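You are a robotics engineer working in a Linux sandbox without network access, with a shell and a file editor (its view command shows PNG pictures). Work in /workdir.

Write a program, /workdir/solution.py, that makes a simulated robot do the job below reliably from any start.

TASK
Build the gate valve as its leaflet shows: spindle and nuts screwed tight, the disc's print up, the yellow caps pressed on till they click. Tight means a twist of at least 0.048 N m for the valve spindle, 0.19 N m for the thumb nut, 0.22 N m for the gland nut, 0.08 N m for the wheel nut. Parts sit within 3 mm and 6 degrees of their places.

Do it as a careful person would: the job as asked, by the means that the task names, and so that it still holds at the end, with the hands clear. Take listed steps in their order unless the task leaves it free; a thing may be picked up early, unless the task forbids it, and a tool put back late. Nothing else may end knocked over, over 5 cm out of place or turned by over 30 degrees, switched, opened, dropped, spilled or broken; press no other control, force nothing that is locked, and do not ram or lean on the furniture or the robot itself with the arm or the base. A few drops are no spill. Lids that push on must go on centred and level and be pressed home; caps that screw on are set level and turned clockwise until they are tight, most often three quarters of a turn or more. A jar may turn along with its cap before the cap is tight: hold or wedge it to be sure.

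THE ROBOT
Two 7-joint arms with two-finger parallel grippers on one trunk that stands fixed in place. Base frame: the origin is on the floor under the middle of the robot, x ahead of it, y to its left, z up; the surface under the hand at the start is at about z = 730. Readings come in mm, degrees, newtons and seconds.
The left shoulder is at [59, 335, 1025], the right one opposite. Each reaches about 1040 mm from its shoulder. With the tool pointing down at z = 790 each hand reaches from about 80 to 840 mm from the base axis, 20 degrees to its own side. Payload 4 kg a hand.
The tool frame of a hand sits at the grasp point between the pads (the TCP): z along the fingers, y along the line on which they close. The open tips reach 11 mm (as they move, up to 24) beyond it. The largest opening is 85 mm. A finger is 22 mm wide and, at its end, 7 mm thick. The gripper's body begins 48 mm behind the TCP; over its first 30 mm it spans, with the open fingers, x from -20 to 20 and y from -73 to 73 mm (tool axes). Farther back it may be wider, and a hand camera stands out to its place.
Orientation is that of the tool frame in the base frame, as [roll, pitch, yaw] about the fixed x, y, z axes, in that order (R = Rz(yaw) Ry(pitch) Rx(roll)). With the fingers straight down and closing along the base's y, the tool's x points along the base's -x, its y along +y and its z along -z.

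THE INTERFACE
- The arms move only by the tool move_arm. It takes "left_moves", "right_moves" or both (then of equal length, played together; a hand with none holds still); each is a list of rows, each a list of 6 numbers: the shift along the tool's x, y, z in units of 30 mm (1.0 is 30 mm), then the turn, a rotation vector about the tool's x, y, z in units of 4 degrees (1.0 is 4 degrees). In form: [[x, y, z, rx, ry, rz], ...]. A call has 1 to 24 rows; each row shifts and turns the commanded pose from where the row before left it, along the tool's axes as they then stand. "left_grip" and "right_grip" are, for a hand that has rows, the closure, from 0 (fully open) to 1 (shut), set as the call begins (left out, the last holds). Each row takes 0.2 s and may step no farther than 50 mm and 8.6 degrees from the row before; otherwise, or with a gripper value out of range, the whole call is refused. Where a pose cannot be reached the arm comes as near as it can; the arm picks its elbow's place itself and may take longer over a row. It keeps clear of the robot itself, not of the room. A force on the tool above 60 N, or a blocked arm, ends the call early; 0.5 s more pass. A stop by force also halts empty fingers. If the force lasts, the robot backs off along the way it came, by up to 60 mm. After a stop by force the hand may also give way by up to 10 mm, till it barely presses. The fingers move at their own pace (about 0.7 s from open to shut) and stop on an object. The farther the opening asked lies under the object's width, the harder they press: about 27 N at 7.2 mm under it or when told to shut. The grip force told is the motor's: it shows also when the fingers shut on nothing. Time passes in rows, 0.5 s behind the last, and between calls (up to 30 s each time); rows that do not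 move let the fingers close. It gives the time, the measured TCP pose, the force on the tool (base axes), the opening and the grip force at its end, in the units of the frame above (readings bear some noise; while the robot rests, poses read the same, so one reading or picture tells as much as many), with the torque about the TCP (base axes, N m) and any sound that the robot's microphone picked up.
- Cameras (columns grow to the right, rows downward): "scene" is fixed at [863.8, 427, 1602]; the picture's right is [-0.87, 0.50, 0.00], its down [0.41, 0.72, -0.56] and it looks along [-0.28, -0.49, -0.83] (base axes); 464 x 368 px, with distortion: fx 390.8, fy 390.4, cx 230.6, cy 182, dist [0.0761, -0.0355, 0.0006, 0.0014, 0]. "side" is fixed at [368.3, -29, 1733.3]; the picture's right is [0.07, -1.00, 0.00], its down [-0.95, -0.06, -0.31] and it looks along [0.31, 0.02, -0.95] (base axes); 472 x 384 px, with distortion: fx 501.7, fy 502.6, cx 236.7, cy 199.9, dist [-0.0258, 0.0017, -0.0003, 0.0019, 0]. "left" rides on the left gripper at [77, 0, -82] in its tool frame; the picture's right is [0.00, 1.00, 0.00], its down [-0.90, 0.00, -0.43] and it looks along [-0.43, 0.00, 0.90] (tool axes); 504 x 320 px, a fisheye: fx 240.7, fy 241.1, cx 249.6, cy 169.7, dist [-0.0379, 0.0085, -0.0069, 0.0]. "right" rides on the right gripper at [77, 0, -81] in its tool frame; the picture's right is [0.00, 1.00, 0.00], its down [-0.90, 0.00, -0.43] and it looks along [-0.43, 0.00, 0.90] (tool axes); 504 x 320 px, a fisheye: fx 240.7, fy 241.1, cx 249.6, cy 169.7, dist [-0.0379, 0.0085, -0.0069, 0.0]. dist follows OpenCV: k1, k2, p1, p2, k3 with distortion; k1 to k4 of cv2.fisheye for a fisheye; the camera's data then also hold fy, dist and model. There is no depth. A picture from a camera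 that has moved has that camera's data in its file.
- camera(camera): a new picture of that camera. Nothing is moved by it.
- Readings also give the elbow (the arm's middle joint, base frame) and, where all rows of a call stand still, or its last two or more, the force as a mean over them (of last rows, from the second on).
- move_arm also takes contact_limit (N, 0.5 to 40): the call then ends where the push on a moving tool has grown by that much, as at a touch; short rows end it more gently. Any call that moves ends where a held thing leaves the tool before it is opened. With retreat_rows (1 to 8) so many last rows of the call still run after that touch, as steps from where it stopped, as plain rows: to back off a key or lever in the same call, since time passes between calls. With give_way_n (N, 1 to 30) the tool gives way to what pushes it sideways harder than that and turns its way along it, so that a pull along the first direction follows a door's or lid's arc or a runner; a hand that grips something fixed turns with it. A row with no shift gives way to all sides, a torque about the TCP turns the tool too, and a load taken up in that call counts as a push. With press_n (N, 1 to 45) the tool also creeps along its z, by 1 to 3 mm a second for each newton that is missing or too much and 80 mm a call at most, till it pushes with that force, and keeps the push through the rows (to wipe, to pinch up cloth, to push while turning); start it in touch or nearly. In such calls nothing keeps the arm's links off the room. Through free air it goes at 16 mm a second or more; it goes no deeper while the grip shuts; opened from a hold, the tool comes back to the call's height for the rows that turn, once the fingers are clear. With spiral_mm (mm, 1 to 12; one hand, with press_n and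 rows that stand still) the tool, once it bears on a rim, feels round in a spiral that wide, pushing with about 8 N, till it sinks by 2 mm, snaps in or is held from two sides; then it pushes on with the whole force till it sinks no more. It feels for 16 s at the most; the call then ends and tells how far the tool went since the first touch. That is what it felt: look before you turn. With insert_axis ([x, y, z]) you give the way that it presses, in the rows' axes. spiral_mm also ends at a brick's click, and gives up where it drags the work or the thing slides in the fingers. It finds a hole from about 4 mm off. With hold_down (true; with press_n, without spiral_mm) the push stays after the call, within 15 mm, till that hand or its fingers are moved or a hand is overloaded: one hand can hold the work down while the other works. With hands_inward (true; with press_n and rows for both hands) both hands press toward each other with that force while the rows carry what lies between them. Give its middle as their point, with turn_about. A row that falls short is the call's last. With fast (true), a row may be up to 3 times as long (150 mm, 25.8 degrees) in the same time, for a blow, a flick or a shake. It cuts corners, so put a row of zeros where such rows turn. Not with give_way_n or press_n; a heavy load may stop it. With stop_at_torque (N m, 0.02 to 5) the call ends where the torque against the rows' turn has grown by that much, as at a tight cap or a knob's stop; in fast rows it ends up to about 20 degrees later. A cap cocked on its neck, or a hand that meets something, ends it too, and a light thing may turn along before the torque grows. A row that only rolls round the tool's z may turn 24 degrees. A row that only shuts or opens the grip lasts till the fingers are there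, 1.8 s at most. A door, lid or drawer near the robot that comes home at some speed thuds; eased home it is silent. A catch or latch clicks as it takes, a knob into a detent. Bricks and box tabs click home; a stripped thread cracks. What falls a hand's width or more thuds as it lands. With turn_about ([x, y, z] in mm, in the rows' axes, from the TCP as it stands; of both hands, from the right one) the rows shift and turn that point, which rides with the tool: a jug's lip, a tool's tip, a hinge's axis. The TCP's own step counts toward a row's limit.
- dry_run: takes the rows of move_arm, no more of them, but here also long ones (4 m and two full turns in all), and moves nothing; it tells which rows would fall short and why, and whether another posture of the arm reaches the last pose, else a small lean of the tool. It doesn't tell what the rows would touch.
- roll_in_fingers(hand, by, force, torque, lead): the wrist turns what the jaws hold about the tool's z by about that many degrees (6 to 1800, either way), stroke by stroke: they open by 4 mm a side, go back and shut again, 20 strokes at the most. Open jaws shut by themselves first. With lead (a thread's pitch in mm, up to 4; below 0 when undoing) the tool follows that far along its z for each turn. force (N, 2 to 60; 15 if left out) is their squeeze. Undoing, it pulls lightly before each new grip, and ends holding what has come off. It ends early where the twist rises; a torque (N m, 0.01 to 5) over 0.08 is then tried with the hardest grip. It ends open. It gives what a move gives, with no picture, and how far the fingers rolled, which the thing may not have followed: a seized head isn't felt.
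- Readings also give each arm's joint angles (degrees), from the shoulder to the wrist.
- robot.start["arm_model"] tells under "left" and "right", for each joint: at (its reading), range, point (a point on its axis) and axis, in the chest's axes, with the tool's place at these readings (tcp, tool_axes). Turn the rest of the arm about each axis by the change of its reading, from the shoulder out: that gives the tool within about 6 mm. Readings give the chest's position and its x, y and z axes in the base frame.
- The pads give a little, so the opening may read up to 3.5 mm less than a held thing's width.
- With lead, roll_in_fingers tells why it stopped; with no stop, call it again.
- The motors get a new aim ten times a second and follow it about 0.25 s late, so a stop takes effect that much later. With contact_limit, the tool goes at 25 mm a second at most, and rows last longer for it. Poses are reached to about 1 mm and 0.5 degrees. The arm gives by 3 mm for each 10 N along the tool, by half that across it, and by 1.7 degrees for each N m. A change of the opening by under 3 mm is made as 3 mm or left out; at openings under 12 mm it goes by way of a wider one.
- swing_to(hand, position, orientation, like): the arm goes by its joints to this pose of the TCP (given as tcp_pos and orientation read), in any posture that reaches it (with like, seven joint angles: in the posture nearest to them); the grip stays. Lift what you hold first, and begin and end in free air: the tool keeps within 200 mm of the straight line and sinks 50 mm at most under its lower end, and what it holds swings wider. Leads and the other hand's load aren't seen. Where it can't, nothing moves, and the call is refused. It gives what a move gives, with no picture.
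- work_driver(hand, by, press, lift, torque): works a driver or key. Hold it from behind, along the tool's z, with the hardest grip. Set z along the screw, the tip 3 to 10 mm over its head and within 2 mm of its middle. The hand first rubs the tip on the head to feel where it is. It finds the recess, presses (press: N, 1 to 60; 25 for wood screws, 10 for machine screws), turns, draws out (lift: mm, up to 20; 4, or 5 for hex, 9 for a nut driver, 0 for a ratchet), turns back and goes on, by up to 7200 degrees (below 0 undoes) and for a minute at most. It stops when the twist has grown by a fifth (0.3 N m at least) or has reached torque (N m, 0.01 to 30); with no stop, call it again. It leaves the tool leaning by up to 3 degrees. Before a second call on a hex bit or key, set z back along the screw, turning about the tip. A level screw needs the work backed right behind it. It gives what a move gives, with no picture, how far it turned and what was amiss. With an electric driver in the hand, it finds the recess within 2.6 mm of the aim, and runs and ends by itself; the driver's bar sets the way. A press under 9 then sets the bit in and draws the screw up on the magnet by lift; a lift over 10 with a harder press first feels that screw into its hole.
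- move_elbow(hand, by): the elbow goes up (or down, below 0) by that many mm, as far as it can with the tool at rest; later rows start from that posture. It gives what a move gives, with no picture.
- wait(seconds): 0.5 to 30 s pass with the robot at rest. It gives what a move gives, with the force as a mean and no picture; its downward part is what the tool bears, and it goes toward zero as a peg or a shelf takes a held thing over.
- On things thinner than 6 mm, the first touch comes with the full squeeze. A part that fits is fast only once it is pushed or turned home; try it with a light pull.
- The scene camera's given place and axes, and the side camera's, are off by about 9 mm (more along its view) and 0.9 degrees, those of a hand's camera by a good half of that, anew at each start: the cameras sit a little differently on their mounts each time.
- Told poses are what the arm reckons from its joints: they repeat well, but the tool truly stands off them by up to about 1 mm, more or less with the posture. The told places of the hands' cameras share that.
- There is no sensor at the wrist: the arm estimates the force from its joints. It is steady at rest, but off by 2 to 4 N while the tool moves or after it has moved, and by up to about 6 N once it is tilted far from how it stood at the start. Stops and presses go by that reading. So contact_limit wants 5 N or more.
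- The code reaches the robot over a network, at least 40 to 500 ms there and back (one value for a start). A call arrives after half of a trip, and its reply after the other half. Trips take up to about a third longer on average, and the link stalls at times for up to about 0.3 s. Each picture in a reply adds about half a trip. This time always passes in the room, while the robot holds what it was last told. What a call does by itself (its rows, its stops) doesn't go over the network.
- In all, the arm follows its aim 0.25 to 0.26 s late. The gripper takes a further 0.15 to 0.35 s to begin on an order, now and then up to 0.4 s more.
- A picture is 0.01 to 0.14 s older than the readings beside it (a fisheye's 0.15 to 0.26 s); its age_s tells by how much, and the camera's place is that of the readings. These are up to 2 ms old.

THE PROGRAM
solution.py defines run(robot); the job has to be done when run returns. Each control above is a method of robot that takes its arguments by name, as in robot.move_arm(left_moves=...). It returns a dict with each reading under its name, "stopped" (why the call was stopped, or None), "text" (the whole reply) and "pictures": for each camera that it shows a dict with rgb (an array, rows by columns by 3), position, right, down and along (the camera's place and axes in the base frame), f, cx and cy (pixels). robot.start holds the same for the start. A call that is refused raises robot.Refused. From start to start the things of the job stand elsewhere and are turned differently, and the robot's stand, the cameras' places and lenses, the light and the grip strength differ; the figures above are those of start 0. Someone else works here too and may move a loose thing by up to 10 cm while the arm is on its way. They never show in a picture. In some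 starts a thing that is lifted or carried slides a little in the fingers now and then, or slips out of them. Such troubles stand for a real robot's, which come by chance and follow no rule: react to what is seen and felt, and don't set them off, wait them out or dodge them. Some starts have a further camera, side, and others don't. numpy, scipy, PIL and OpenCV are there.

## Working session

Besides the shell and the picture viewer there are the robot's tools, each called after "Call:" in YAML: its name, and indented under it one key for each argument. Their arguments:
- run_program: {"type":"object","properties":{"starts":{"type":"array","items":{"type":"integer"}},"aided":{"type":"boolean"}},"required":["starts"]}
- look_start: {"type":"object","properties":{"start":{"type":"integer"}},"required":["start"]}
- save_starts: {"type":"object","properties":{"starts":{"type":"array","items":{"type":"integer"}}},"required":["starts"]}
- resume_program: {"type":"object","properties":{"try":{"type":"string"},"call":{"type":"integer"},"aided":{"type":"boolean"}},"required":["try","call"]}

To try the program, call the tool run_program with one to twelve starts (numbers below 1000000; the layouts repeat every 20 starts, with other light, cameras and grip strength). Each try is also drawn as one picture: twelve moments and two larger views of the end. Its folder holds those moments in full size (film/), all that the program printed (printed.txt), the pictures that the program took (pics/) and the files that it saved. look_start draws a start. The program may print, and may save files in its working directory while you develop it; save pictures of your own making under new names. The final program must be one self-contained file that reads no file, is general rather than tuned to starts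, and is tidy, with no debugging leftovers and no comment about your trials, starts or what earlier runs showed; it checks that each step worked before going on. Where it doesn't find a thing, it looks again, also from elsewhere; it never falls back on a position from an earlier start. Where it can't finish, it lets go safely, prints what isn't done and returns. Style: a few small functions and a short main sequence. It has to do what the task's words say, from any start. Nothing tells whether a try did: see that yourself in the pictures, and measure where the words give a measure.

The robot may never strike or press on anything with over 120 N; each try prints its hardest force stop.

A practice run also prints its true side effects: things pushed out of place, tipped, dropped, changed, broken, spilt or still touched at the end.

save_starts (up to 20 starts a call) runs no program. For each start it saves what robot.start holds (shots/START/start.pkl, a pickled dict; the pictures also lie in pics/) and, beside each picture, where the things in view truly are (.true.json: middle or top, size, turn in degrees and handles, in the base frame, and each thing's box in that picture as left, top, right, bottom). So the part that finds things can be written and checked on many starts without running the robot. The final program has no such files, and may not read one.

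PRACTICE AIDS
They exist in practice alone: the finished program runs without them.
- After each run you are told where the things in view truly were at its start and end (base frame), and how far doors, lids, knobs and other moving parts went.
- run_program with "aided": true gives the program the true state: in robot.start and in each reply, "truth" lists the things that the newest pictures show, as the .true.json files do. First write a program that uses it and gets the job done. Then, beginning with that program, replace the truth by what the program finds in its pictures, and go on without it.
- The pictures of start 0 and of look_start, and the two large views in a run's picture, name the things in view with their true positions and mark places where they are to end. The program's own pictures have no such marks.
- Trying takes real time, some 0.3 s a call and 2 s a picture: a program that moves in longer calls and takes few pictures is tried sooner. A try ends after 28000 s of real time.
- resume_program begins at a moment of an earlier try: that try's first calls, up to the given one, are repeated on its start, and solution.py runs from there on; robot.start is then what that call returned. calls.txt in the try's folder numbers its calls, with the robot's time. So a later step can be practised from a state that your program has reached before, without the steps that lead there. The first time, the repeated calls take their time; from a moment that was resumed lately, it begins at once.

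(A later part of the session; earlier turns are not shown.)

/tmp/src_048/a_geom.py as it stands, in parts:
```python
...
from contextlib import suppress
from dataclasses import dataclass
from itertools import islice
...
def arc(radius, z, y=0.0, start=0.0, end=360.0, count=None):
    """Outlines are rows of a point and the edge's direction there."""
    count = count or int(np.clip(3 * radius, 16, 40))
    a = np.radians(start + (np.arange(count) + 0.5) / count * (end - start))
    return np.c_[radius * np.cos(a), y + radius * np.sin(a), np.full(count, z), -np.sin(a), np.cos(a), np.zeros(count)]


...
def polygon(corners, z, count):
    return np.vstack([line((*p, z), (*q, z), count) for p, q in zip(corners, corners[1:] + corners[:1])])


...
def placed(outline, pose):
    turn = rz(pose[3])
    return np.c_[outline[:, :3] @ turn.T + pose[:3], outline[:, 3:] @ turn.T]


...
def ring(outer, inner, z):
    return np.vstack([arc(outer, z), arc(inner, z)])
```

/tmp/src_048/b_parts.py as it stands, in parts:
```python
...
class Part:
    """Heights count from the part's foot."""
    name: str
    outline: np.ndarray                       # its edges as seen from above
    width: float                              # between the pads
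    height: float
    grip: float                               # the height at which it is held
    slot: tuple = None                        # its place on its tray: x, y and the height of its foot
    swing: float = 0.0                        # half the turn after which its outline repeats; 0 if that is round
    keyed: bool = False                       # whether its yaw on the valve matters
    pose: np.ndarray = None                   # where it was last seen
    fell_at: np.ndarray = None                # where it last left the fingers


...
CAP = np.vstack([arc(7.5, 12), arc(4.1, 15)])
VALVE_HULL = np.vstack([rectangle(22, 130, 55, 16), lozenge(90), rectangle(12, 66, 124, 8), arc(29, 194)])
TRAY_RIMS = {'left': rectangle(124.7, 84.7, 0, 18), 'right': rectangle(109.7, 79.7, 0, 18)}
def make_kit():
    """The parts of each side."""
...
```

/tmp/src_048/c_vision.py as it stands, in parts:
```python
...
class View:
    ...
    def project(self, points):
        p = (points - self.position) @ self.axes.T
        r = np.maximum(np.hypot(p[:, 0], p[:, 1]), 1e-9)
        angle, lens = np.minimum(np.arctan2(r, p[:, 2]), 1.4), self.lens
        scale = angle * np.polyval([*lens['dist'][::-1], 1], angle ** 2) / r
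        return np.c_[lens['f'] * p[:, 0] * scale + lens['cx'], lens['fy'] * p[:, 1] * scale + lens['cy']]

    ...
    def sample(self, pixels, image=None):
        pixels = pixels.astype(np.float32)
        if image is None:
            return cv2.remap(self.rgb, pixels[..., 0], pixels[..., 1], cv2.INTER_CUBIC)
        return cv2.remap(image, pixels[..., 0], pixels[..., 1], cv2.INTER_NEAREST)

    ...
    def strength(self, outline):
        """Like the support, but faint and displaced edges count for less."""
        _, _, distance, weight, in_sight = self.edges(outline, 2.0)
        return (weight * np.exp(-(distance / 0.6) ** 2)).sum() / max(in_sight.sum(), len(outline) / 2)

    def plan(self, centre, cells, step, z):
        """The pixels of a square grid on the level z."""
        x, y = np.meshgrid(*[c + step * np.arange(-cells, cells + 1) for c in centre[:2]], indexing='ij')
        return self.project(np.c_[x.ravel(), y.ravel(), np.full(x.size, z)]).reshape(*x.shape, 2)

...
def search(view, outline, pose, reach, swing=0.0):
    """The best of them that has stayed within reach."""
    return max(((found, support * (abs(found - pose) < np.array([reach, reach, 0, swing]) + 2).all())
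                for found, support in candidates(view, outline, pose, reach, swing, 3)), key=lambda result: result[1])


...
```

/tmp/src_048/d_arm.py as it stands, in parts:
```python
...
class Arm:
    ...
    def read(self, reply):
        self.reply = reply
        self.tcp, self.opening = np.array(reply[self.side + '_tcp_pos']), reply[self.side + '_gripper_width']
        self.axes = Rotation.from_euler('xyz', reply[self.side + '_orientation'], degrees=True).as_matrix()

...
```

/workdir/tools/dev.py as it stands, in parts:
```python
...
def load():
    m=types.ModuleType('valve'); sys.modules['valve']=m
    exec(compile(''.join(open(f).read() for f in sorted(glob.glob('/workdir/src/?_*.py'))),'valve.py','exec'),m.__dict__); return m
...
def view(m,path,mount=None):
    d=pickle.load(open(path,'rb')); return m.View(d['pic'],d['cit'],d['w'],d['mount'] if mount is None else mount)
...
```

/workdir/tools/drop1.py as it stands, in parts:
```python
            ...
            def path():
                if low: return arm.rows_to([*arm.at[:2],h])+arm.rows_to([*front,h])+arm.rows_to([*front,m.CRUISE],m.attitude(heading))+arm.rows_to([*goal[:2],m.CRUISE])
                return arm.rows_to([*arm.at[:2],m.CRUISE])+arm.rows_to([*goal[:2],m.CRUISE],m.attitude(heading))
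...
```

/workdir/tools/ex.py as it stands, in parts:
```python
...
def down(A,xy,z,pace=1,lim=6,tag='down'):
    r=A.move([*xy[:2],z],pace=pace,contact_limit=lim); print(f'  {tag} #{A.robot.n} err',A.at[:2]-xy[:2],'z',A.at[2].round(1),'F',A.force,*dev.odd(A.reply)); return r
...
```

View /workdir/view/m.png

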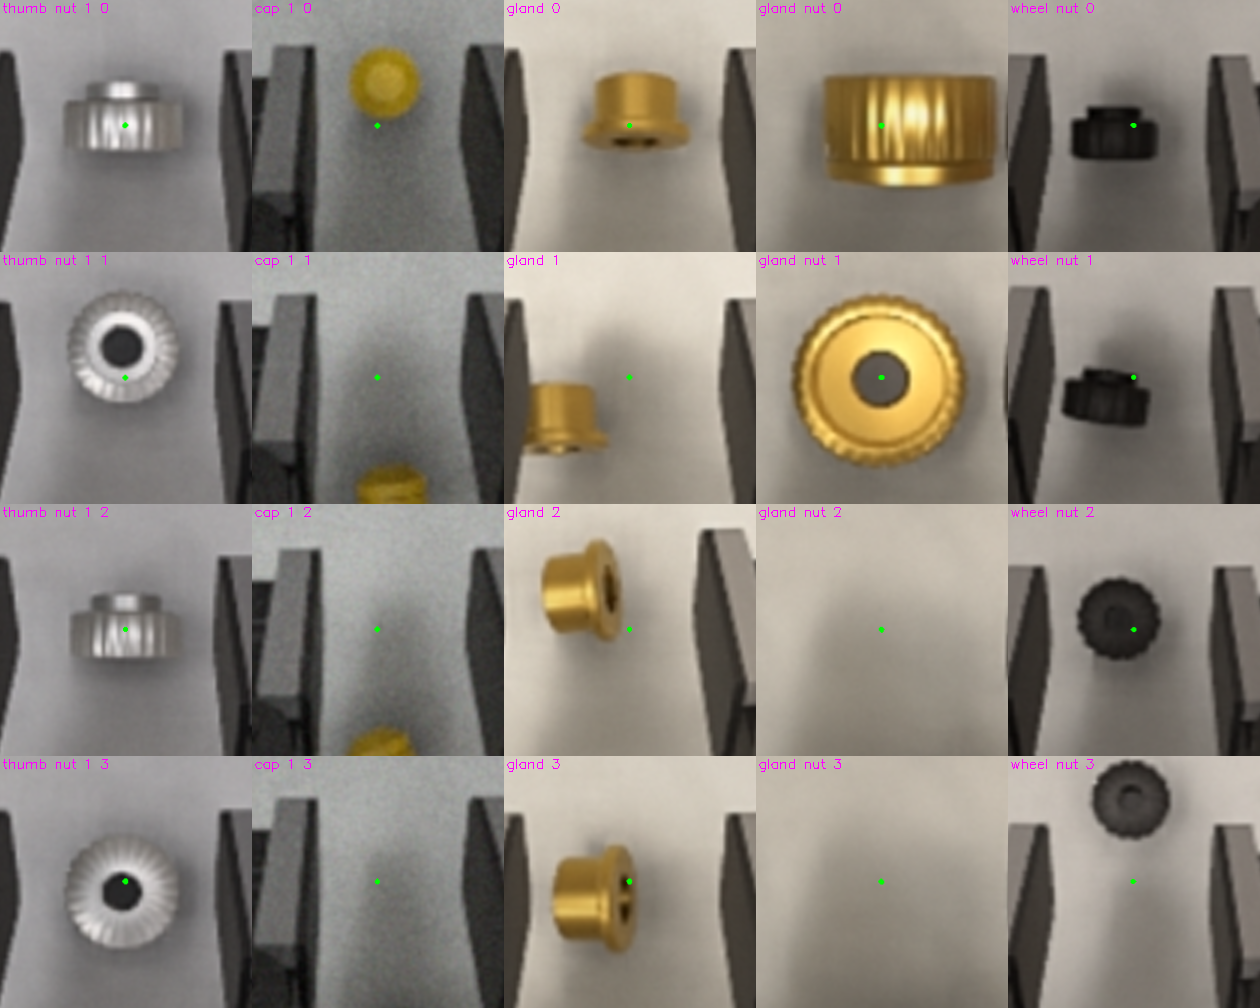

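```bash
cd /workdir; python3 - <<'E'
def sub(f,a,b):
    s=open(f).read(); assert s.count(a)==1,(f,a,s.count(a)); open(f,'w').write(s.replace(a,b))
sub('src/a_geom.py','from dataclasses import dataclass','from dataclasses import dataclass, replace')
sub('src/b_parts.py','''    fell_at: np.ndarray = None                # where it last left the fingers
''','''    colour: np.ndarray = None                 # as it was first seen
    fell_at: np.ndarray = None                # where it last left the fingers

    def forms(self):
        """The part as it stands and, once it has fallen, as it lies on its side (top toward x) or upside down."""
        kind, forms = self.name.rstrip(' 123'), [self]
        if self.fell_at is not None and kind in FLANKS:
            half = [(z - self.height / 2, r) for r, z in FLANKS[kind]]
            outline = polygon(half + [(x, -y) for x, y in half[::-1]], self.width / 2, 5)
            forms.append(replace(self, outline=outline, height=self.width, grip=0, swing=180, keyed=True))
        if self.fell_at is not None and kind in UNDERSIDES:
            forms.append(replace(self, outline=UNDERSIDES[kind], grip=0))
        return forms
''')
sub('src/b_parts.py','''VALVE_HULL =''','''FLANKS = {'thumb nut': [(7.5, 0), (7.5, 4), (12.2, 4), (12.2, 14)], 'cap': [(7.5, 0), (7.5, 12), (4.1, 15)],
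          'gland': [(9, 0), (9, 10), (11.2, 10), (11.2, 13)], 'gland nut': [(16.6, 0), (16.6, 17), (15.8, 21)],
          'wheel nut': [(6, 0), (6, 3), (9.7, 3), (9.7, 12)], 'packing ring': [(9, 0), (9, 6)]}
UNDERSIDES = {'thumb nut': np.vstack([arc(12.2, 10), ring(7.5, 4.4, 14)]), 'gland': np.vstack([arc(11.2, 3), ring(9, 5.3, 13)]),
              'gland nut': np.vstack([ring(16.6, 12.8, 21), arc(6, 3)])}
VALVE_HULL =''')
sub('src/c_vision.py','''    def plan(self, centre''','''    def colour(self, outline, pose):
        """The colour just inside an outline, with its brightness counting for little."""
        colour = np.log(np.median(self.sample(self.project(placed(outline * [0.8, 0.8, 1, 1, 1, 1], pose)[:, :3])[None])[0], 0) + 25)
        return colour - 0.75 * colour.mean()

    def plan(self, centre''')
E
cat > /tmp/a.py <<'E'
import sys,glob,pickle,re,time; sys.path.insert(0,'tools')
import dev,numpy as np
m=dev.load()
def part(name):
    p=next(p for s in m.make_kit().values() for p in s if p.name.startswith(name) and (name!='gland' or p.name=='gland')); p.fell_at=np.zeros(3); return p
def ref(run,name):
    L=open(run+'/trace.txt').read().split('\n')
    k=next(i for i,l in enumerate(L) if f'fetch {name} ' in l); n=int(re.search(r' v(\d+)',L[k-1]).group(1)); pose=np.array([float(x) for x in L[k-2].split('[')[1].strip(']').split()])
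    v=dev.view(m,f'{run}/v{n:04d}.pkl'); p=part(name); pose,s=m.search(v,p.outline,pose,7); return v.colour(p.outline,pose)
def close(v,p,pose,c0,tag,reach=7):
    out=[]; ims=[]
    for f in p.forms():
        q,s=m.search(v,f.outline,pose,reach,f.swing); out.append(f"s{s:.2f} t{v.strength(m.placed(f.outline,q)):.2f} c{np.linalg.norm(v.colour(f.outline,q)-c0):.2f}"+(f" y{q[3]:.0f}" if f.swing else ''))
    print(tag,' | '.join(out))
if __name__=='__main__':
  for d in sorted(glob.glob('runs/049_*')):
    for name,k,n,n2,t in pickle.load(open(d+'/rec.pkl','rb')):
        close(dev.view(m,f'{d}/v{n:04d}.pkl'),part(name),np.array([560,10,730,0.]),ref(d,name),f'{name} {k} {t[0]["tilt"] if t else ""}',14)
  for run,name,a,b in(('runs/048_start96','cap 1',570,751),('runs/048_start97','gland',830,1070),('runs/043_start81','thumb nut 2',470,650)):
    c0=ref(run,name); L=open(run+'/trace.txt').read().split('\n')
    for i,l in enumerate(L):
        if 'search approach' in l and a<int(l.split()[0][1:])<b:
            n=int(re.search(r' v(\d+)',l).group(1)); pose=np.array([float(x) for x in L[i-1].split('[')[1].strip(']').split()])
            close(dev.view(m,f'{run}/v{n:04d}.pkl'),part(name),pose,c0,f'{name} {n} {pose[:3]}')
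E
cp /tmp/a.py tools/forms.py; time python3 /tmp/a.py
```

```text
thumb nut 1 0 90 s0.46 t0.21 c0.04 | s0.88 t0.58 c0.09 y-161 | s0.47 t0.25 c0.07
thumb nut 1 1 180 s0.63 t0.39 c0.02 | s0.57 t0.32 c0.09 y113 | s0.92 t0.65 c0.05
thumb nut 1 2 90 s0.48 t0.27 c0.08 | s0.75 t0.50 c0.11 y-160 | s0.45 t0.24 c0.07
thumb nut 1 3 0 s0.90 t0.60 c0.02 | s0.65 t0.25 c0.06 y114 | s0.68 t0.44 c0.02
cap 1 0  s1.00 t0.65 c0.11 | s0.63 t0.43 c0.12 y46
cap 1 1  s0.34 t0.05 c1.09 | s0.40 t0.09 c1.09 y30
cap 1 2  s0.32 t0.06 c1.09 | s0.57 t0.13 c1.09 y11
cap 1 3  s0.21 t0.05 c1.09 | s0.47 t0.13 c1.09 y20
gland 0 76 s0.41 t0.25 c0.50 | s0.78 t0.46 c0.56 y-161 | s0.38 t0.17 c0.54
gland 1 76 s0.33 t0.15 c0.47 | s0.95 t0.46 c0.50 y-159 | s0.42 t0.15 c0.48
gland 2 76 s0.37 t0.22 c0.46 | s0.82 t0.49 c0.58 y-63 | s0.36 t0.23 c0.53
gland 3 76 s0.36 t0.23 c0.52 | s0.82 t0.50 c0.55 y-69 | s0.37 t0.19 c0.52
gland nut 0  s0.43 t0.23 c0.26 | s0.70 t0.50 c0.43 y-161 | s0.38 t0.20 c0.29
gland nut 1  s0.76 t0.54 c0.34 | s0.73 t0.48 c0.25 y22 | s0.78 t0.51 c0.21
gland nut 2  s0.03 t0.01 c0.41 | s0.13 t0.04 c0.40 y9 | s0.02 t0.00 c0.40
gland nut 3  s0.00 t0.00 c0.41 | s0.10 t0.02 c0.40 y-181 | s0.03 t0.01 c0.42
wheel nut 0  s0.52 t0.24 c0.27 | s1.00 t0.85 c0.16 y-160
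wheel nut 1  s0.41 t0.35 c0.05 | s1.00 t0.81 c0.13 y-167
wheel nut 2  s1.00 t0.88 c0.03 | s0.70 t0.49 c0.02 y-109
wheel nut 3  s0.31 t0.16 c0.38 | s0.70 t0.51 c0.12 y16
cap 1 575 [ 758.77 -281.2   748.  ] s0.05 t0.01 c0.77 | s0.04 t0.01 c0.78 y-104
cap 1 584 [638.07 -98.45 730.  ] s0.59 t0.35 c0.99 | s0.90 t0.56 c0.97 y-76
cap 1 589 [ 646.15 -107.81  730.  ] s0.69 t0.47 c0.94 | s0.67 t0.44 c0.93 y22
cap 1 594 [628.74 -90.4  730.  ] s0.61 t0.35 c1.00 | s0.77 t0.47 c0.93 y108
cap 1 599 [649.54 -96.24 730.  ] s0.71 t0.39 c0.94 | s0.77 t0.58 c0.96 y19
cap 1 613 [652.52 -93.29 730.  ] s0.61 t0.39 c0.98 | s0.80 t0.45 c0.91 y-59
cap 1 622 [ 646.9  -107.37  730.  ] s0.68 t0.40 c0.98 | s0.80 t0.46 c0.92 y-120
cap 1 627 [650.32 -96.12 730.  ] s0.68 t0.38 c0.96 | s0.73 t0.42 c0.92 y82
cap 1 656 [640.22 -86.78 730.  ] s0.58 t0.31 c0.96 | s0.87 t0.51 c0.90 y14
cap 1 661 [466.6  -81.65 730.  ] s0.06 t0.01 c1.03 | s0.20 t0.06 c1.03 y145
cap 1 666 [760.55 192.16 730.  ] s0.79 t0.36 c0.80 | s0.77 t0.42 c0.83 y-88
cap 1 680 [755.45 189.44 730.  ] s0.68 t0.33 c0.81 | s0.60 t0.31 c0.80 y84
cap 1 689 [638.22 -97.98 730.  ] s0.67 t0.34 c0.96 | s0.70 t0.46 c0.98 y50
cap 1 718 [760.2  192.22 730.  ] s0.76 t0.43 c0.81 | s0.60 t0.31 c0.83 y-77
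cap 1 733 [755.81 189.1  730.  ] s0.79 t0.33 c0.82 | s0.70 t0.27 c0.82 y-145
cap 1 747 [755.64 189.5  730.  ] s0.79 t0.34 c0.81 | s0.63 t0.30 c0.82 y164
gland 841 [ 647.59 -213.31  748.  ] s0.02 t0.00 c0.19 | s0.05 t0.01 c0.19 y-159 | s0.00 t0.00 c0.18
gland 874 [ 550.18 -116.89  730.  ] s0.57 t0.28 c0.52 | s0.62 t0.28 c0.48 y82 | s0.55 t0.28 c0.57
gland 879 [557.86 -89.02 730.  ] s0.51 t0.26 c0.57 | s0.60 t0.34 c0.60 y96 | s0.43 t0.25 c0.55
gland 890 [ 647.59 -213.31  748.  ] s0.00 t0.00 c0.17 | s0.03 t0.01 c0.18 y-159 | s0.00 t0.00 c0.17
gland 923 [ 549.62 -117.05  730.  ] s0.49 t0.26 c0.48 | s0.57 t0.27 c0.53 y155 | s0.54 t0.30 c0.59
gland 928 [ 538.4  -106.74  730.  ] s0.47 t0.22 c0.56 | s0.71 t0.47 c0.52 y36 | s0.47 t0.25 c0.58
gland 939 [ 647.59 -213.31  748.  ] s0.02 t0.01 c0.20 | s0.07 t0.02 c0.20 y-159 | s0.00 t0.00 c0.19
gland 972 [557.66 -89.3  730.  ] s0.49 t0.25 c0.52 | s0.68 t0.34 c0.60 y96 | s0.44 t0.24 c0.52
gland 977 [541.79 -93.11 730.  ] s0.55 t0.29 c0.44 | s0.78 t0.37 c0.57 y-71 | s0.51 t0.24 c0.56
gland 988 [ 647.59 -213.31  748.  ] s0.02 t0.01 c0.19 | s0.10 t0.03 c0.16 y-93 | s0.00 t0.00 c0.18
gland 1021 [557.88 -89.01 730.  ] s0.49 t0.25 c0.54 | s0.65 t0.34 c0.62 y95 | s0.49 t0.27 c0.59
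gland 1032 [ 647.59 -213.31  748.  ] s0.02 t0.01 c0.19 | s0.10 t0.02 c0.19 y-174 | s0.03 t0.01 c0.19
gland 1065 [ 549.58 -117.22  730.  ] s0.63 t0.28 c0.54 | s0.60 t0.29 c0.49 y78 | s0.54 t0.27 c0.59
thumb nut 2 479 [ 689.14 -238.24  748.  ] s0.10 t0.02 c0.31 | s0.20 t0.03 c0.30 y-154 | s0.07 t0.01 c0.31
thumb nut 2 488 [643.61 -13.11 730.  ] s0.63 t0.40 c0.06 | s0.60 t0.38 c0.10 y90 | s0.89 t0.64 c0.03
thumb nut 2 523 [ 689.14 -238.24  748.  ] s0.12 t0.02 c0.32 | s0.20 t0.05 c0.31 y-151 | s0.04 t0.01 c0.31
thumb nut 2 532 [643.75 -12.92 730.  ] s0.63 t0.39 c0.08 | s0.62 t0.37 c0.06 y-176 | s0.95 t0.66 c0.02
thumb nut 2 567 [ 689.14 -238.24  748.  ] s0.08 t0.02 c0.31 | s0.10 t0.03 c0.31 y21 | s0.04 t0.01 c0.32
thumb nut 2 576 [643.74 -12.95 730.  ] s0.60 t0.37 c0.08 | s0.68 t0.30 c0.05 y161 | s0.85 t0.58 c0.02
thumb nut 2 611 [ 689.14 -238.24  748.  ] s0.10 t0.02 c0.31 | s0.17 t0.05 c0.31 y-157 | s0.05 t0.01 c0.32
thumb nut 2 620 [643.85 -13.03 730.  ] s0.60 t0.32 c0.07 | s0.68 t0.37 c0.04 y-176 | s0.92 t0.62 c0.01
thumb nut 2 649 [ 570.69 -102.48  730.  ] s0.46 t0.22 c0.66 | s0.62 t0.37 c0.84 y28 | s0.47 t0.27 c0.69
real	0m5.588s
user	0m5.583s
sys	0m0.084s
```

```bash
cd /workdir; ls; wc -l src/*.py; cat solution.py | head -20; ls runs | tail -20
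```

```text
pics
runs
shots
solution.py
src
start0
tools
view
   92 src/a_geom.py
   71 src/b_parts.py
  178 src/c_vision.py
  162 src/d_arm.py
   89 src/e_find.py
  205 src/f_skills.py
  214 src/g_steps.py
 1011 total
import sys; sys.path.insert(0,'/workdir/tools')
import exp_tip
def run(robot): exp_tip.main(robot)
045_start78
046_start78
047_start78
048_start100
048_start101
048_start90
048_start91
048_start92
048_start93
048_start94
048_start95
048_start96
048_start97
048_start98
048_start99
049_start1
049_start10
049_start3
049_start5
049_start8
```

```bash
cd /workdir; cat src/a_geom.py src/b_parts.py src/c_vision.py
```

```text
"""Builds the gate valve of the leaflet.

The hand cameras find every part by fitting its edges, and are calibrated on the same edges at the start.
The valve stands beyond the reach of an upright hand, so the hands lean forward by just so much that each
camera looks straight down on what its fingers hold. Units: mm, degrees, newtons. A pose is (x, y, z, yaw).
"""
from contextlib import suppress
from dataclasses import dataclass, replace
from itertools import islice

import cv2
import numpy as np
from scipy.optimize import least_squares
from scipy.spatial.transform import Rotation

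TABLE, PLATE_TOP, TRAY_TOP = 730.0, 738.0, 748.0
STUD_TOP, NECK_TOP, SPINDLE_TOP = 846.0, 875.5, 924.0
STUD_Y = 54.0                                 # from the spindle to either stud
LEAN = 38.0                                   # of the tool, from the vertical
UP = np.array([0.0, 0.0, 1.0])


class Trouble(Exception):
    """A step that could not be done."""


class Slipped(Trouble):
    """A part has left the fingers."""


class Stuck(Trouble):
    """A part goes no farther down."""


# ---------------------------------------------------------------- shapes

def rz(angle):
    return Rotation.from_euler('z', angle, degrees=True).as_matrix()


def wrap(angle, period, middle=0.0):
    return (angle - middle + period / 2) % period - period / 2 + middle


def attitude(heading, lean=LEAN):
    """The tool's axes when it leans toward this heading, with the camera on top."""
    return rz(heading) @ Rotation.from_euler('y', -lean, degrees=True).as_matrix() @ np.diag([1.0, -1, -1])


def arc(radius, z, y=0.0, start=0.0, end=360.0, count=None):
    """Outlines are rows of a point and the edge's direction there."""
    count = count or int(np.clip(3 * radius, 16, 40))
    a = np.radians(start + (np.arange(count) + 0.5) / count * (end - start))
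    return np.c_[radius * np.cos(a), y + radius * np.sin(a), np.full(count, z), -np.sin(a), np.cos(a), np.zeros(count)]


def line(p, q, count):
    p, q = np.array(p, float), np.array(q, float)
    along = np.linspace(0.12, 0.88, count)[:, None]
    return np.c_[p + (q - p) * along, np.tile((q - p) / np.linalg.norm(q - p), (count, 1))]


def polygon(corners, z, count):
    return np.vstack([line((*p, z), (*q, z), count) for p, q in zip(corners, corners[1:] + corners[:1])])


def rectangle(half_x, half_y, z, count):
    return polygon([(half_x, half_y), (-half_x, half_y), (-half_x, -half_y), (half_x, -half_y)], z, count)


def placed(outline, pose):
    turn = rz(pose[3])
    return np.c_[outline[:, :3] @ turn.T + pose[:3], outline[:, 3:] @ turn.T]


def lozenge(z, hole=None, waist=29.1, end=15.0, stud=STUD_Y):
    """The outline that flange, gasket and bonnet share."""
    a = np.arccos((waist - end) / stud)
    half = [arc(end, z, stud, 90 - np.degrees(a), 90 + np.degrees(a), 10)]
    for side in (1, -1):
        out = np.array([side * np.sin(a), np.cos(a), 0])
        half.append(line(out * waist + [0, 0, z], out * end + [0, stud, z], 10))
    if hole:
        half.append(arc(hole, z, stud, count=12))
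    half = np.vstack(half)
    return np.vstack([half, placed(half, (0, 0, 0, 180))])


def ring(outer, inner, z):
    return np.vstack([arc(outer, z), arc(inner, z)])


# ---------------------------------------------------------------- the kit

@dataclass(eq=False)
class Part:
    """Heights count from the part's foot."""
    name: str
    outline: np.ndarray                       # its edges as seen from above
    width: float                              # between the pads
    height: float
    grip: float                               # the height at which it is held
    slot: tuple = None                        # its place on its tray: x, y and the height of its foot
    swing: float = 0.0                        # half the turn after which its outline repeats; 0 if that is round
    keyed: bool = False                       # whether its yaw on the valve matters
    pose: np.ndarray = None                   # where it was last seen
    colour: np.ndarray = None                 # as it was first seen
    fell_at: np.ndarray = None                # where it last left the fingers

    def forms(self):
        """The part as it stands and, once it has fallen, as it lies on its side (top toward x) or upside down."""
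        kind, forms = self.name.rstrip(' 123'), [self]
        if self.fell_at is not None and kind in FLANKS:
            half = [(z - self.height / 2, r) for r, z in FLANKS[kind]]
            outline = polygon(half + [(x, -y) for x, y in half[::-1]], self.width / 2, 5)
            forms.append(replace(self, outline=outline, height=self.width, grip=0, swing=180, keyed=True))
        if self.fell_at is not None and kind in UNDERSIDES:
            forms.append(replace(self, outline=UNDERSIDES[kind], grip=0))
        return forms


def wheel_outline():
    sixth = np.vstack([line((25.2, -11, 4.5), (25.2, 11, 4.5), 8),
                       line((2.1, 9, 4.5), (2.1, 17, 4.5), 3), line((-2.1, 9, 4.5), (-2.1, 17, 4.5), 3)])
    return np.vstack([placed(sixth, (0, 0, 0, yaw)) for yaw in range(0, 360, 60)])


BODY = np.vstack([lozenge(76, waist=29.4, end=15.3, stud=54.4), rectangle(20.5, 10, 76, 6), rectangle(50.2, 130.8, 5, 14)])
WEDGE, NECK, GLAND = ring(9.1, 6, 74), ring(12.5, 9.6, 65), ring(11.2, 5.3, 13)
GASKET, FLANGE = np.vstack([lozenge(3, 4.5), arc(20, 3)]), lozenge(9.5, 4.4)
WASHER, THUMB_NUT = ring(8.8, 4.5, 2), ring(12.2, 4.1, 14)
GLAND_NUT, WHEEL, DISC = ring(16.4, 6, 21), wheel_outline(), ring(13.8, 3.4, 2)
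CAP = np.vstack([arc(7.5, 12), arc(4.1, 15)])
FLANKS = {'thumb nut': [(7.5, 0), (7.5, 4), (12.2, 4), (12.2, 14)], 'cap': [(7.5, 0), (7.5, 12), (4.1, 15)],
          'gland': [(9, 0), (9, 10), (11.2, 10), (11.2, 13)], 'gland nut': [(16.6, 0), (16.6, 17), (15.8, 21)],
          'wheel nut': [(6, 0), (6, 3), (9.7, 3), (9.7, 12)], 'packing ring': [(9, 0), (9, 6)]}
UNDERSIDES = {'thumb nut': np.vstack([arc(12.2, 10), ring(7.5, 4.4, 14)]), 'gland': np.vstack([arc(11.2, 3), ring(9, 5.3, 13)]),
              'gland nut': np.vstack([ring(16.6, 12.8, 21), arc(6, 3)])}
VALVE_HULL = np.vstack([rectangle(22, 130, 55, 16), lozenge(90), rectangle(12, 66, 124, 8), arc(29, 194)])
TRAY_RIMS = {'left': rectangle(124.7, 84.7, 0, 18), 'right': rectangle(109.7, 79.7, 0, 18)}


def make_kit():
    """The parts of each side."""
    left = [
        Part('wedge', WEDGE, 18.5, 74, 66, (81.5, 55, -0.5), keyed=True),
        Part('spindle', np.vstack([arc(9, 28), arc(1.9, 118)]), 10, 118, 84, (85, -5, 0), keyed=True),
        Part('gasket', GASKET, 58, 3, 1.5, (-75, 0, 9), 90, True),
        Part('thrust washer', ring(10.9, 5.6, 3), 21.5, 3, 1.5, (85, -58, 8)),
        *[Part(f'packing ring {k}', ring(9, 5.8, 6), 18, 6, 3.5, (8, y, 6)) for k, y in ((1, -54), (2, 0), (3, 54))],
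        Part('bonnet', np.vstack([FLANGE, NECK]), 25.5, 65, 58, None, 90, True)]
    right = [
        *[Part(f'washer {k}', WASHER, 18, 2, 1.2, (x, 54, 8)) for k, x in ((1, 30), (2, 85))],
        *[Part(f'thumb nut {k}', THUMB_NUT, 25, 14, 9, (x, 0, 0)) for k, x in ((1, 30), (2, 85))],
        *[Part(f'cap {k}', CAP, 15, 15, 9, (x, -54, 0)) for k, x in ((1, 30), (2, 85))],
        Part('gland', GLAND, 23, 13, 12, (-25, 54, 0)),
        Part('gland nut', GLAND_NUT, 34, 21, 14, (-80, 30, 0)),
        Part('disc', DISC, 28, 2, 1.2, (-25, 0, 8)),
        Part('wheel nut', arc(9.7, 12), 20, 12, 9, (-25, -54, 0)),
        Part('handwheel', WHEEL, 52, 9, 7.4, None, 30, True)]
    return {'left': left, 'right': right}


# ---------------------------------------------------------------- seeing

class View:
    """A hand camera's picture. `mount` is the camera's error on its mount: a shift and a rotation vector."""

    def __init__(self, picture, camera_in_tool, opening, mount):
        self.lens = picture
        self.rgb = picture['rgb'].astype(np.float32)
        self.told = np.array(picture['position'], float), np.array([picture[k] for k in ('right', 'down', 'along')])
        self.tool_axes = self.told[1].T @ camera_in_tool[1]
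        self.tcp = self.told[0] - self.tool_axes @ camera_in_tool[0]
        self.remount(mount)
        self.clear = self.clear_of_fingers(opening)

    def remount(self, mount):
        position, axes = self.told
        self.position = position + mount[:3] @ axes
        self.axes = Rotation.from_rotvec(mount[3:], degrees=True).as_matrix().T @ axes

    def project(self, points):
        p = (points - self.position) @ self.axes.T
        r = np.maximum(np.hypot(p[:, 0], p[:, 1]), 1e-9)
        angle, lens = np.minimum(np.arctan2(r, p[:, 2]), 1.4), self.lens
        scale = angle * np.polyval([*lens['dist'][::-1], 1], angle ** 2) / r
        return np.c_[lens['f'] * p[:, 0] * scale + lens['cx'], lens['fy'] * p[:, 1] * scale + lens['cy']]

    def clear_of_fingers(self, opening):
        """The mask of the pixels that show the room."""
        mask = np.zeros(self.rgb.shape[:2], np.uint8)
        cv2.circle(mask, (int(self.lens['cx']), int(self.lens['cy'])), int(self.lens['f']), 1, -1)
        y, tip = opening / 2, finger_tip(opening)
        pad = [(y, tip), (y + 7.5, tip), (y, tip - 38), (y + 14, tip - 38)]
        links = [(y, tip - 38), (y + 16, tip - 30), (y + 36, tip - 48), (70, -65), (70, -90), (0, -90), (0, -45)]
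        for side in (1, -1):
            for section, half in ((pad, 11.0), (links, 15.0)):
                corners = np.array([(x, side * b, c) for b, c in section for x in (half, -half)])
                pixels = self.project(corners @ self.tool_axes.T + self.tcp)
                cv2.fillConvexPoly(mask, cv2.convexHull(pixels.round().astype(np.int32)), 0)
        return cv2.erode(mask, np.ones((5, 5)), borderValue=0)

    def sample(self, pixels, image=None):
        pixels = pixels.astype(np.float32)
        if image is None:
            return cv2.remap(self.rgb, pixels[..., 0], pixels[..., 1], cv2.INTER_CUBIC)
        return cv2.remap(image, pixels[..., 0], pixels[..., 1], cv2.INTER_NEAREST)

    def edges(self, outline, reach):
        """For each outline point the picture's edge within reach: pixel, normal, distance, weight, in sight."""
        at = self.project(outline[:, :3])
        along = self.project(outline[:, :3] + 0.1 * outline[:, 3:]) - at
        along /= np.linalg.norm(along, axis=1, keepdims=True) + 1e-12
        normal = along[:, ::-1] * [1, -1]
        steps = np.arange(-reach - 1.0, reach + 1.01, 0.25)
        rays = at[:, None] + normal[:, None] * steps[:, None]
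        profile = sum(self.sample(rays + k * along[:, None]) for k in (-0.8, 0, 0.8)) / 3
        slope, steps = np.linalg.norm(profile[:, 6:] - profile[:, :-6], axis=2), steps[3:-3]
        peak = (slope[:, 1:-1] >= slope[:, :-2]) & (slope[:, 1:-1] > slope[:, 2:])
        best = (peak * slope[:, 1:-1] * np.exp(-(steps[1:-1] / reach) ** 2)).argmax(1)
        rows = np.arange(len(at))
        before, top, after = (slope[rows, best + k] for k in range(3))
        distance = steps[best + 1] + 0.125 * (before - after) / np.minimum(before - 2 * top + after, -1e-6)
        in_sight = self.sample(at[None], self.clear)[0] > 0
        weight = np.minimum(top / 50, 1) * (top > 12) * peak[rows, best] * in_sight
        distance = np.where(weight > 0, distance, 0)
        return at + normal * distance[:, None], normal, distance, weight, in_sight

    def support(self, outline, least=None):
        """The share of the outline that the picture bears out; 0 if little of it is in sight."""
        _, _, distance, weight, in_sight = self.edges(outline, 2.0)
        return ((weight > 0) & (abs(distance) < 0.9)).sum() / max(in_sight.sum(), least or len(outline) / 2)

    def strength(self, outline):
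        """Like the support, but faint and displaced edges count for less."""
        _, _, distance, weight, in_sight = self.edges(outline, 2.0)
        return (weight * np.exp(-(distance / 0.6) ** 2)).sum() / max(in_sight.sum(), len(outline) / 2)

    def colour(self, outline, pose):
        """The colour just inside an outline, with its brightness counting for little."""
        colour = np.log(np.median(self.sample(self.project(placed(outline * [0.8, 0.8, 1, 1, 1, 1], pose)[:, :3])[None])[0], 0) + 25)
        return colour - 0.75 * colour.mean()

    def plan(self, centre, cells, step, z):
        """The pixels of a square grid on the level z."""
        x, y = np.meshgrid(*[c + step * np.arange(-cells, cells + 1) for c in centre[:2]], indexing='ij')
        return self.project(np.c_[x.ravel(), y.ravel(), np.full(x.size, z)]).reshape(*x.shape, 2)

    def edge_field(self, centre, cells, step, z):
        """Edge directions on the level z, seen from above, as complex numbers of the doubled angle."""
        pixels = self.plan(centre, cells, step, z)
        plan = self.sample(pixels)
        field = ((cv2.Sobel(plan, -1, 0, 1) + 1j * cv2.Sobel(plan, -1, 1, 0)) ** 2).sum(2)
        field *= self.sample(pixels, self.clear) / (abs(field) + 70.0 ** 2)
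        return cv2.GaussianBlur(field.real, (0, 0), 0.9) + 1j * cv2.GaussianBlur(field.imag, (0, 0), 0.9)


def finger_tip(opening):
    return np.sqrt(57.5 ** 2 - (opening / 2 - 5.7) ** 2) - 33


def adjust(scene, start, reaches):
    """Moves the parameters till the (view, outline) pairs of scene(parameters) lie on the pictures' edges."""
    def misses(x):
        return np.concatenate([((view.project(outline[:, :3]) - pixel) * normal).sum(1) * weight
                               for (view, outline), (pixel, normal, _, weight, _) in zip(scene(x), found)]
                              + [0.03 * (x - start)])
    start = np.array(start, float)
    x = start
    for reach in reaches:
        found = [view.edges(outline, reach) for view, outline in scene(x)]
        x = x + least_squares(lambda d: misses(x + d), 0 * x, loss='cauchy', f_scale=max(0.3, reach / 6), max_nfev=6).x
    return x


def fit(views, outline, pose, free='xyw', reaches=(4, 2.5, 1.5)):
    """Refines a pose in x, y, z or yaw (w). Gives it with its support."""
    chosen = np.eye(4)[['xyzw'.index(k) for k in free]]
    change = adjust(lambda d: [(v, placed(outline, pose + d @ chosen)) for v in views], np.zeros(len(free)), reaches)
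    pose = pose + change @ chosen
    return pose, np.mean([v.support(placed(outline, pose)) for v in views])


def fit_tipped(view, part, pose):
    """Refines the pose of a held part that may have tipped about the line between the pads.
    Gives it with that angle and its support."""
    def scene(change):
        tip = Rotation.from_rotvec(change[4] * view.tool_axes[:, 1], degrees=True).as_matrix()
        outline = placed(np.vstack([part.outline, np.zeros(6)]), (0, 0, -part.grip, pose[3] + change[3]))
        return np.c_[outline[:, :3] @ tip.T + pose[:3] + change[:3] + part.grip * UP, outline[:, 3:] @ tip.T]
    fits = [adjust(lambda x: [(view, scene(x)[:-1])], [0, 0, 0, 0, angle], (8, 5, 3, 2, 1.5)) for angle in range(-12, 13, 6)]
    best = max(fits, key=lambda x: view.strength(scene(x)[:-1]))
    return np.r_[scene(best)[-1, :3], pose[3] + best[3]], best[4], view.support(scene(best)[:-1])


def candidates(view, outline, pose, reach, swing, count):
    """Likely poses within reach and swing of this one, each with its support."""
    pose = np.array(pose, float)
    step = 1.2 * np.linalg.norm(view.position - pose[:3] - outline[:, 2].mean() * UP) / view.lens['f']
    size = np.hypot(outline[:, 0], outline[:, 1]).max()
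    span, margin = int(reach / step) + 1, int(size / step) + 2
    levels = (outline[:, 2] / 4).round()
    fields = {k: view.edge_field(pose, span + margin, step, pose[2] + outline[levels == k, 2].mean())
              for k in set(levels)}
    yaws = pose[3] + np.linspace(-swing, swing, 2 * int(np.ceil(np.radians(swing) * size / step / 2)) + 1)
    scores = np.zeros((len(yaws), 2 * span + 1, 2 * span + 1), np.float32)
    for score, yaw in zip(scores, yaws):
        for level, (x, y, _, tx, ty, _) in zip(levels, placed(outline, (0, 0, 0, yaw))):
            i, j = margin + round(x / step), margin + round(y / step)
            score -= (fields[level][i:i + 2 * span + 1, j:j + 2 * span + 1] * complex(tx, -ty) ** 2).real
    results = []
    for _ in range(count):
        k, i, j = np.unravel_index(scores.argmax(), scores.shape)
        guess = np.array([pose[0] + (i - span) * step, pose[1] + (j - span) * step, pose[2], yaws[k]])
        results.append(fit([view], outline, guess, 'xyw' if swing else 'xy', (3, 2, 1.5)))
        scores[:, max(i - 3, 0):i + 4, max(j - 3, 0):j + 4] = -np.inf
    return results


def search(view, outline, pose, reach, swing=0.0):
    """The best of them that has stayed within reach."""
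    return max(((found, support * (abs(found - pose) < np.array([reach, reach, 0, swing]) + 2).all())
                for found, support in candidates(view, outline, pose, reach, swing, 3)), key=lambda result: result[1])


def bright_spot(view, near, radius, reach, step=0.2):
    """The flat, bright end of a chamfered rod within reach of a point, and its contrast all round."""
    cells = int((reach + radius + 1) / step)
    grey = view.sample(view.plan(near, cells, step, near[2])).mean(2)

    def around(r):
        shifts = (arc(r, 0, count=12)[:, :2] / step).round().astype(int)
        return np.array([np.roll(grey, -shift, (0, 1)) for shift in shifts])
    contrast = np.sort(around(radius - 0.7) - around(radius + 0.7), axis=0)[:6].mean(0)
    offsets = step * (np.indices(grey.shape) - cells)
    contrast = cv2.GaussianBlur(contrast, (0, 0), 1.0) * (np.hypot(*offsets) < reach)
    i, j = np.unravel_index(contrast.argmax(), grey.shape)
    return np.r_[near[:2] + offsets[:, i, j], near[2]], contrast[i, j]
```

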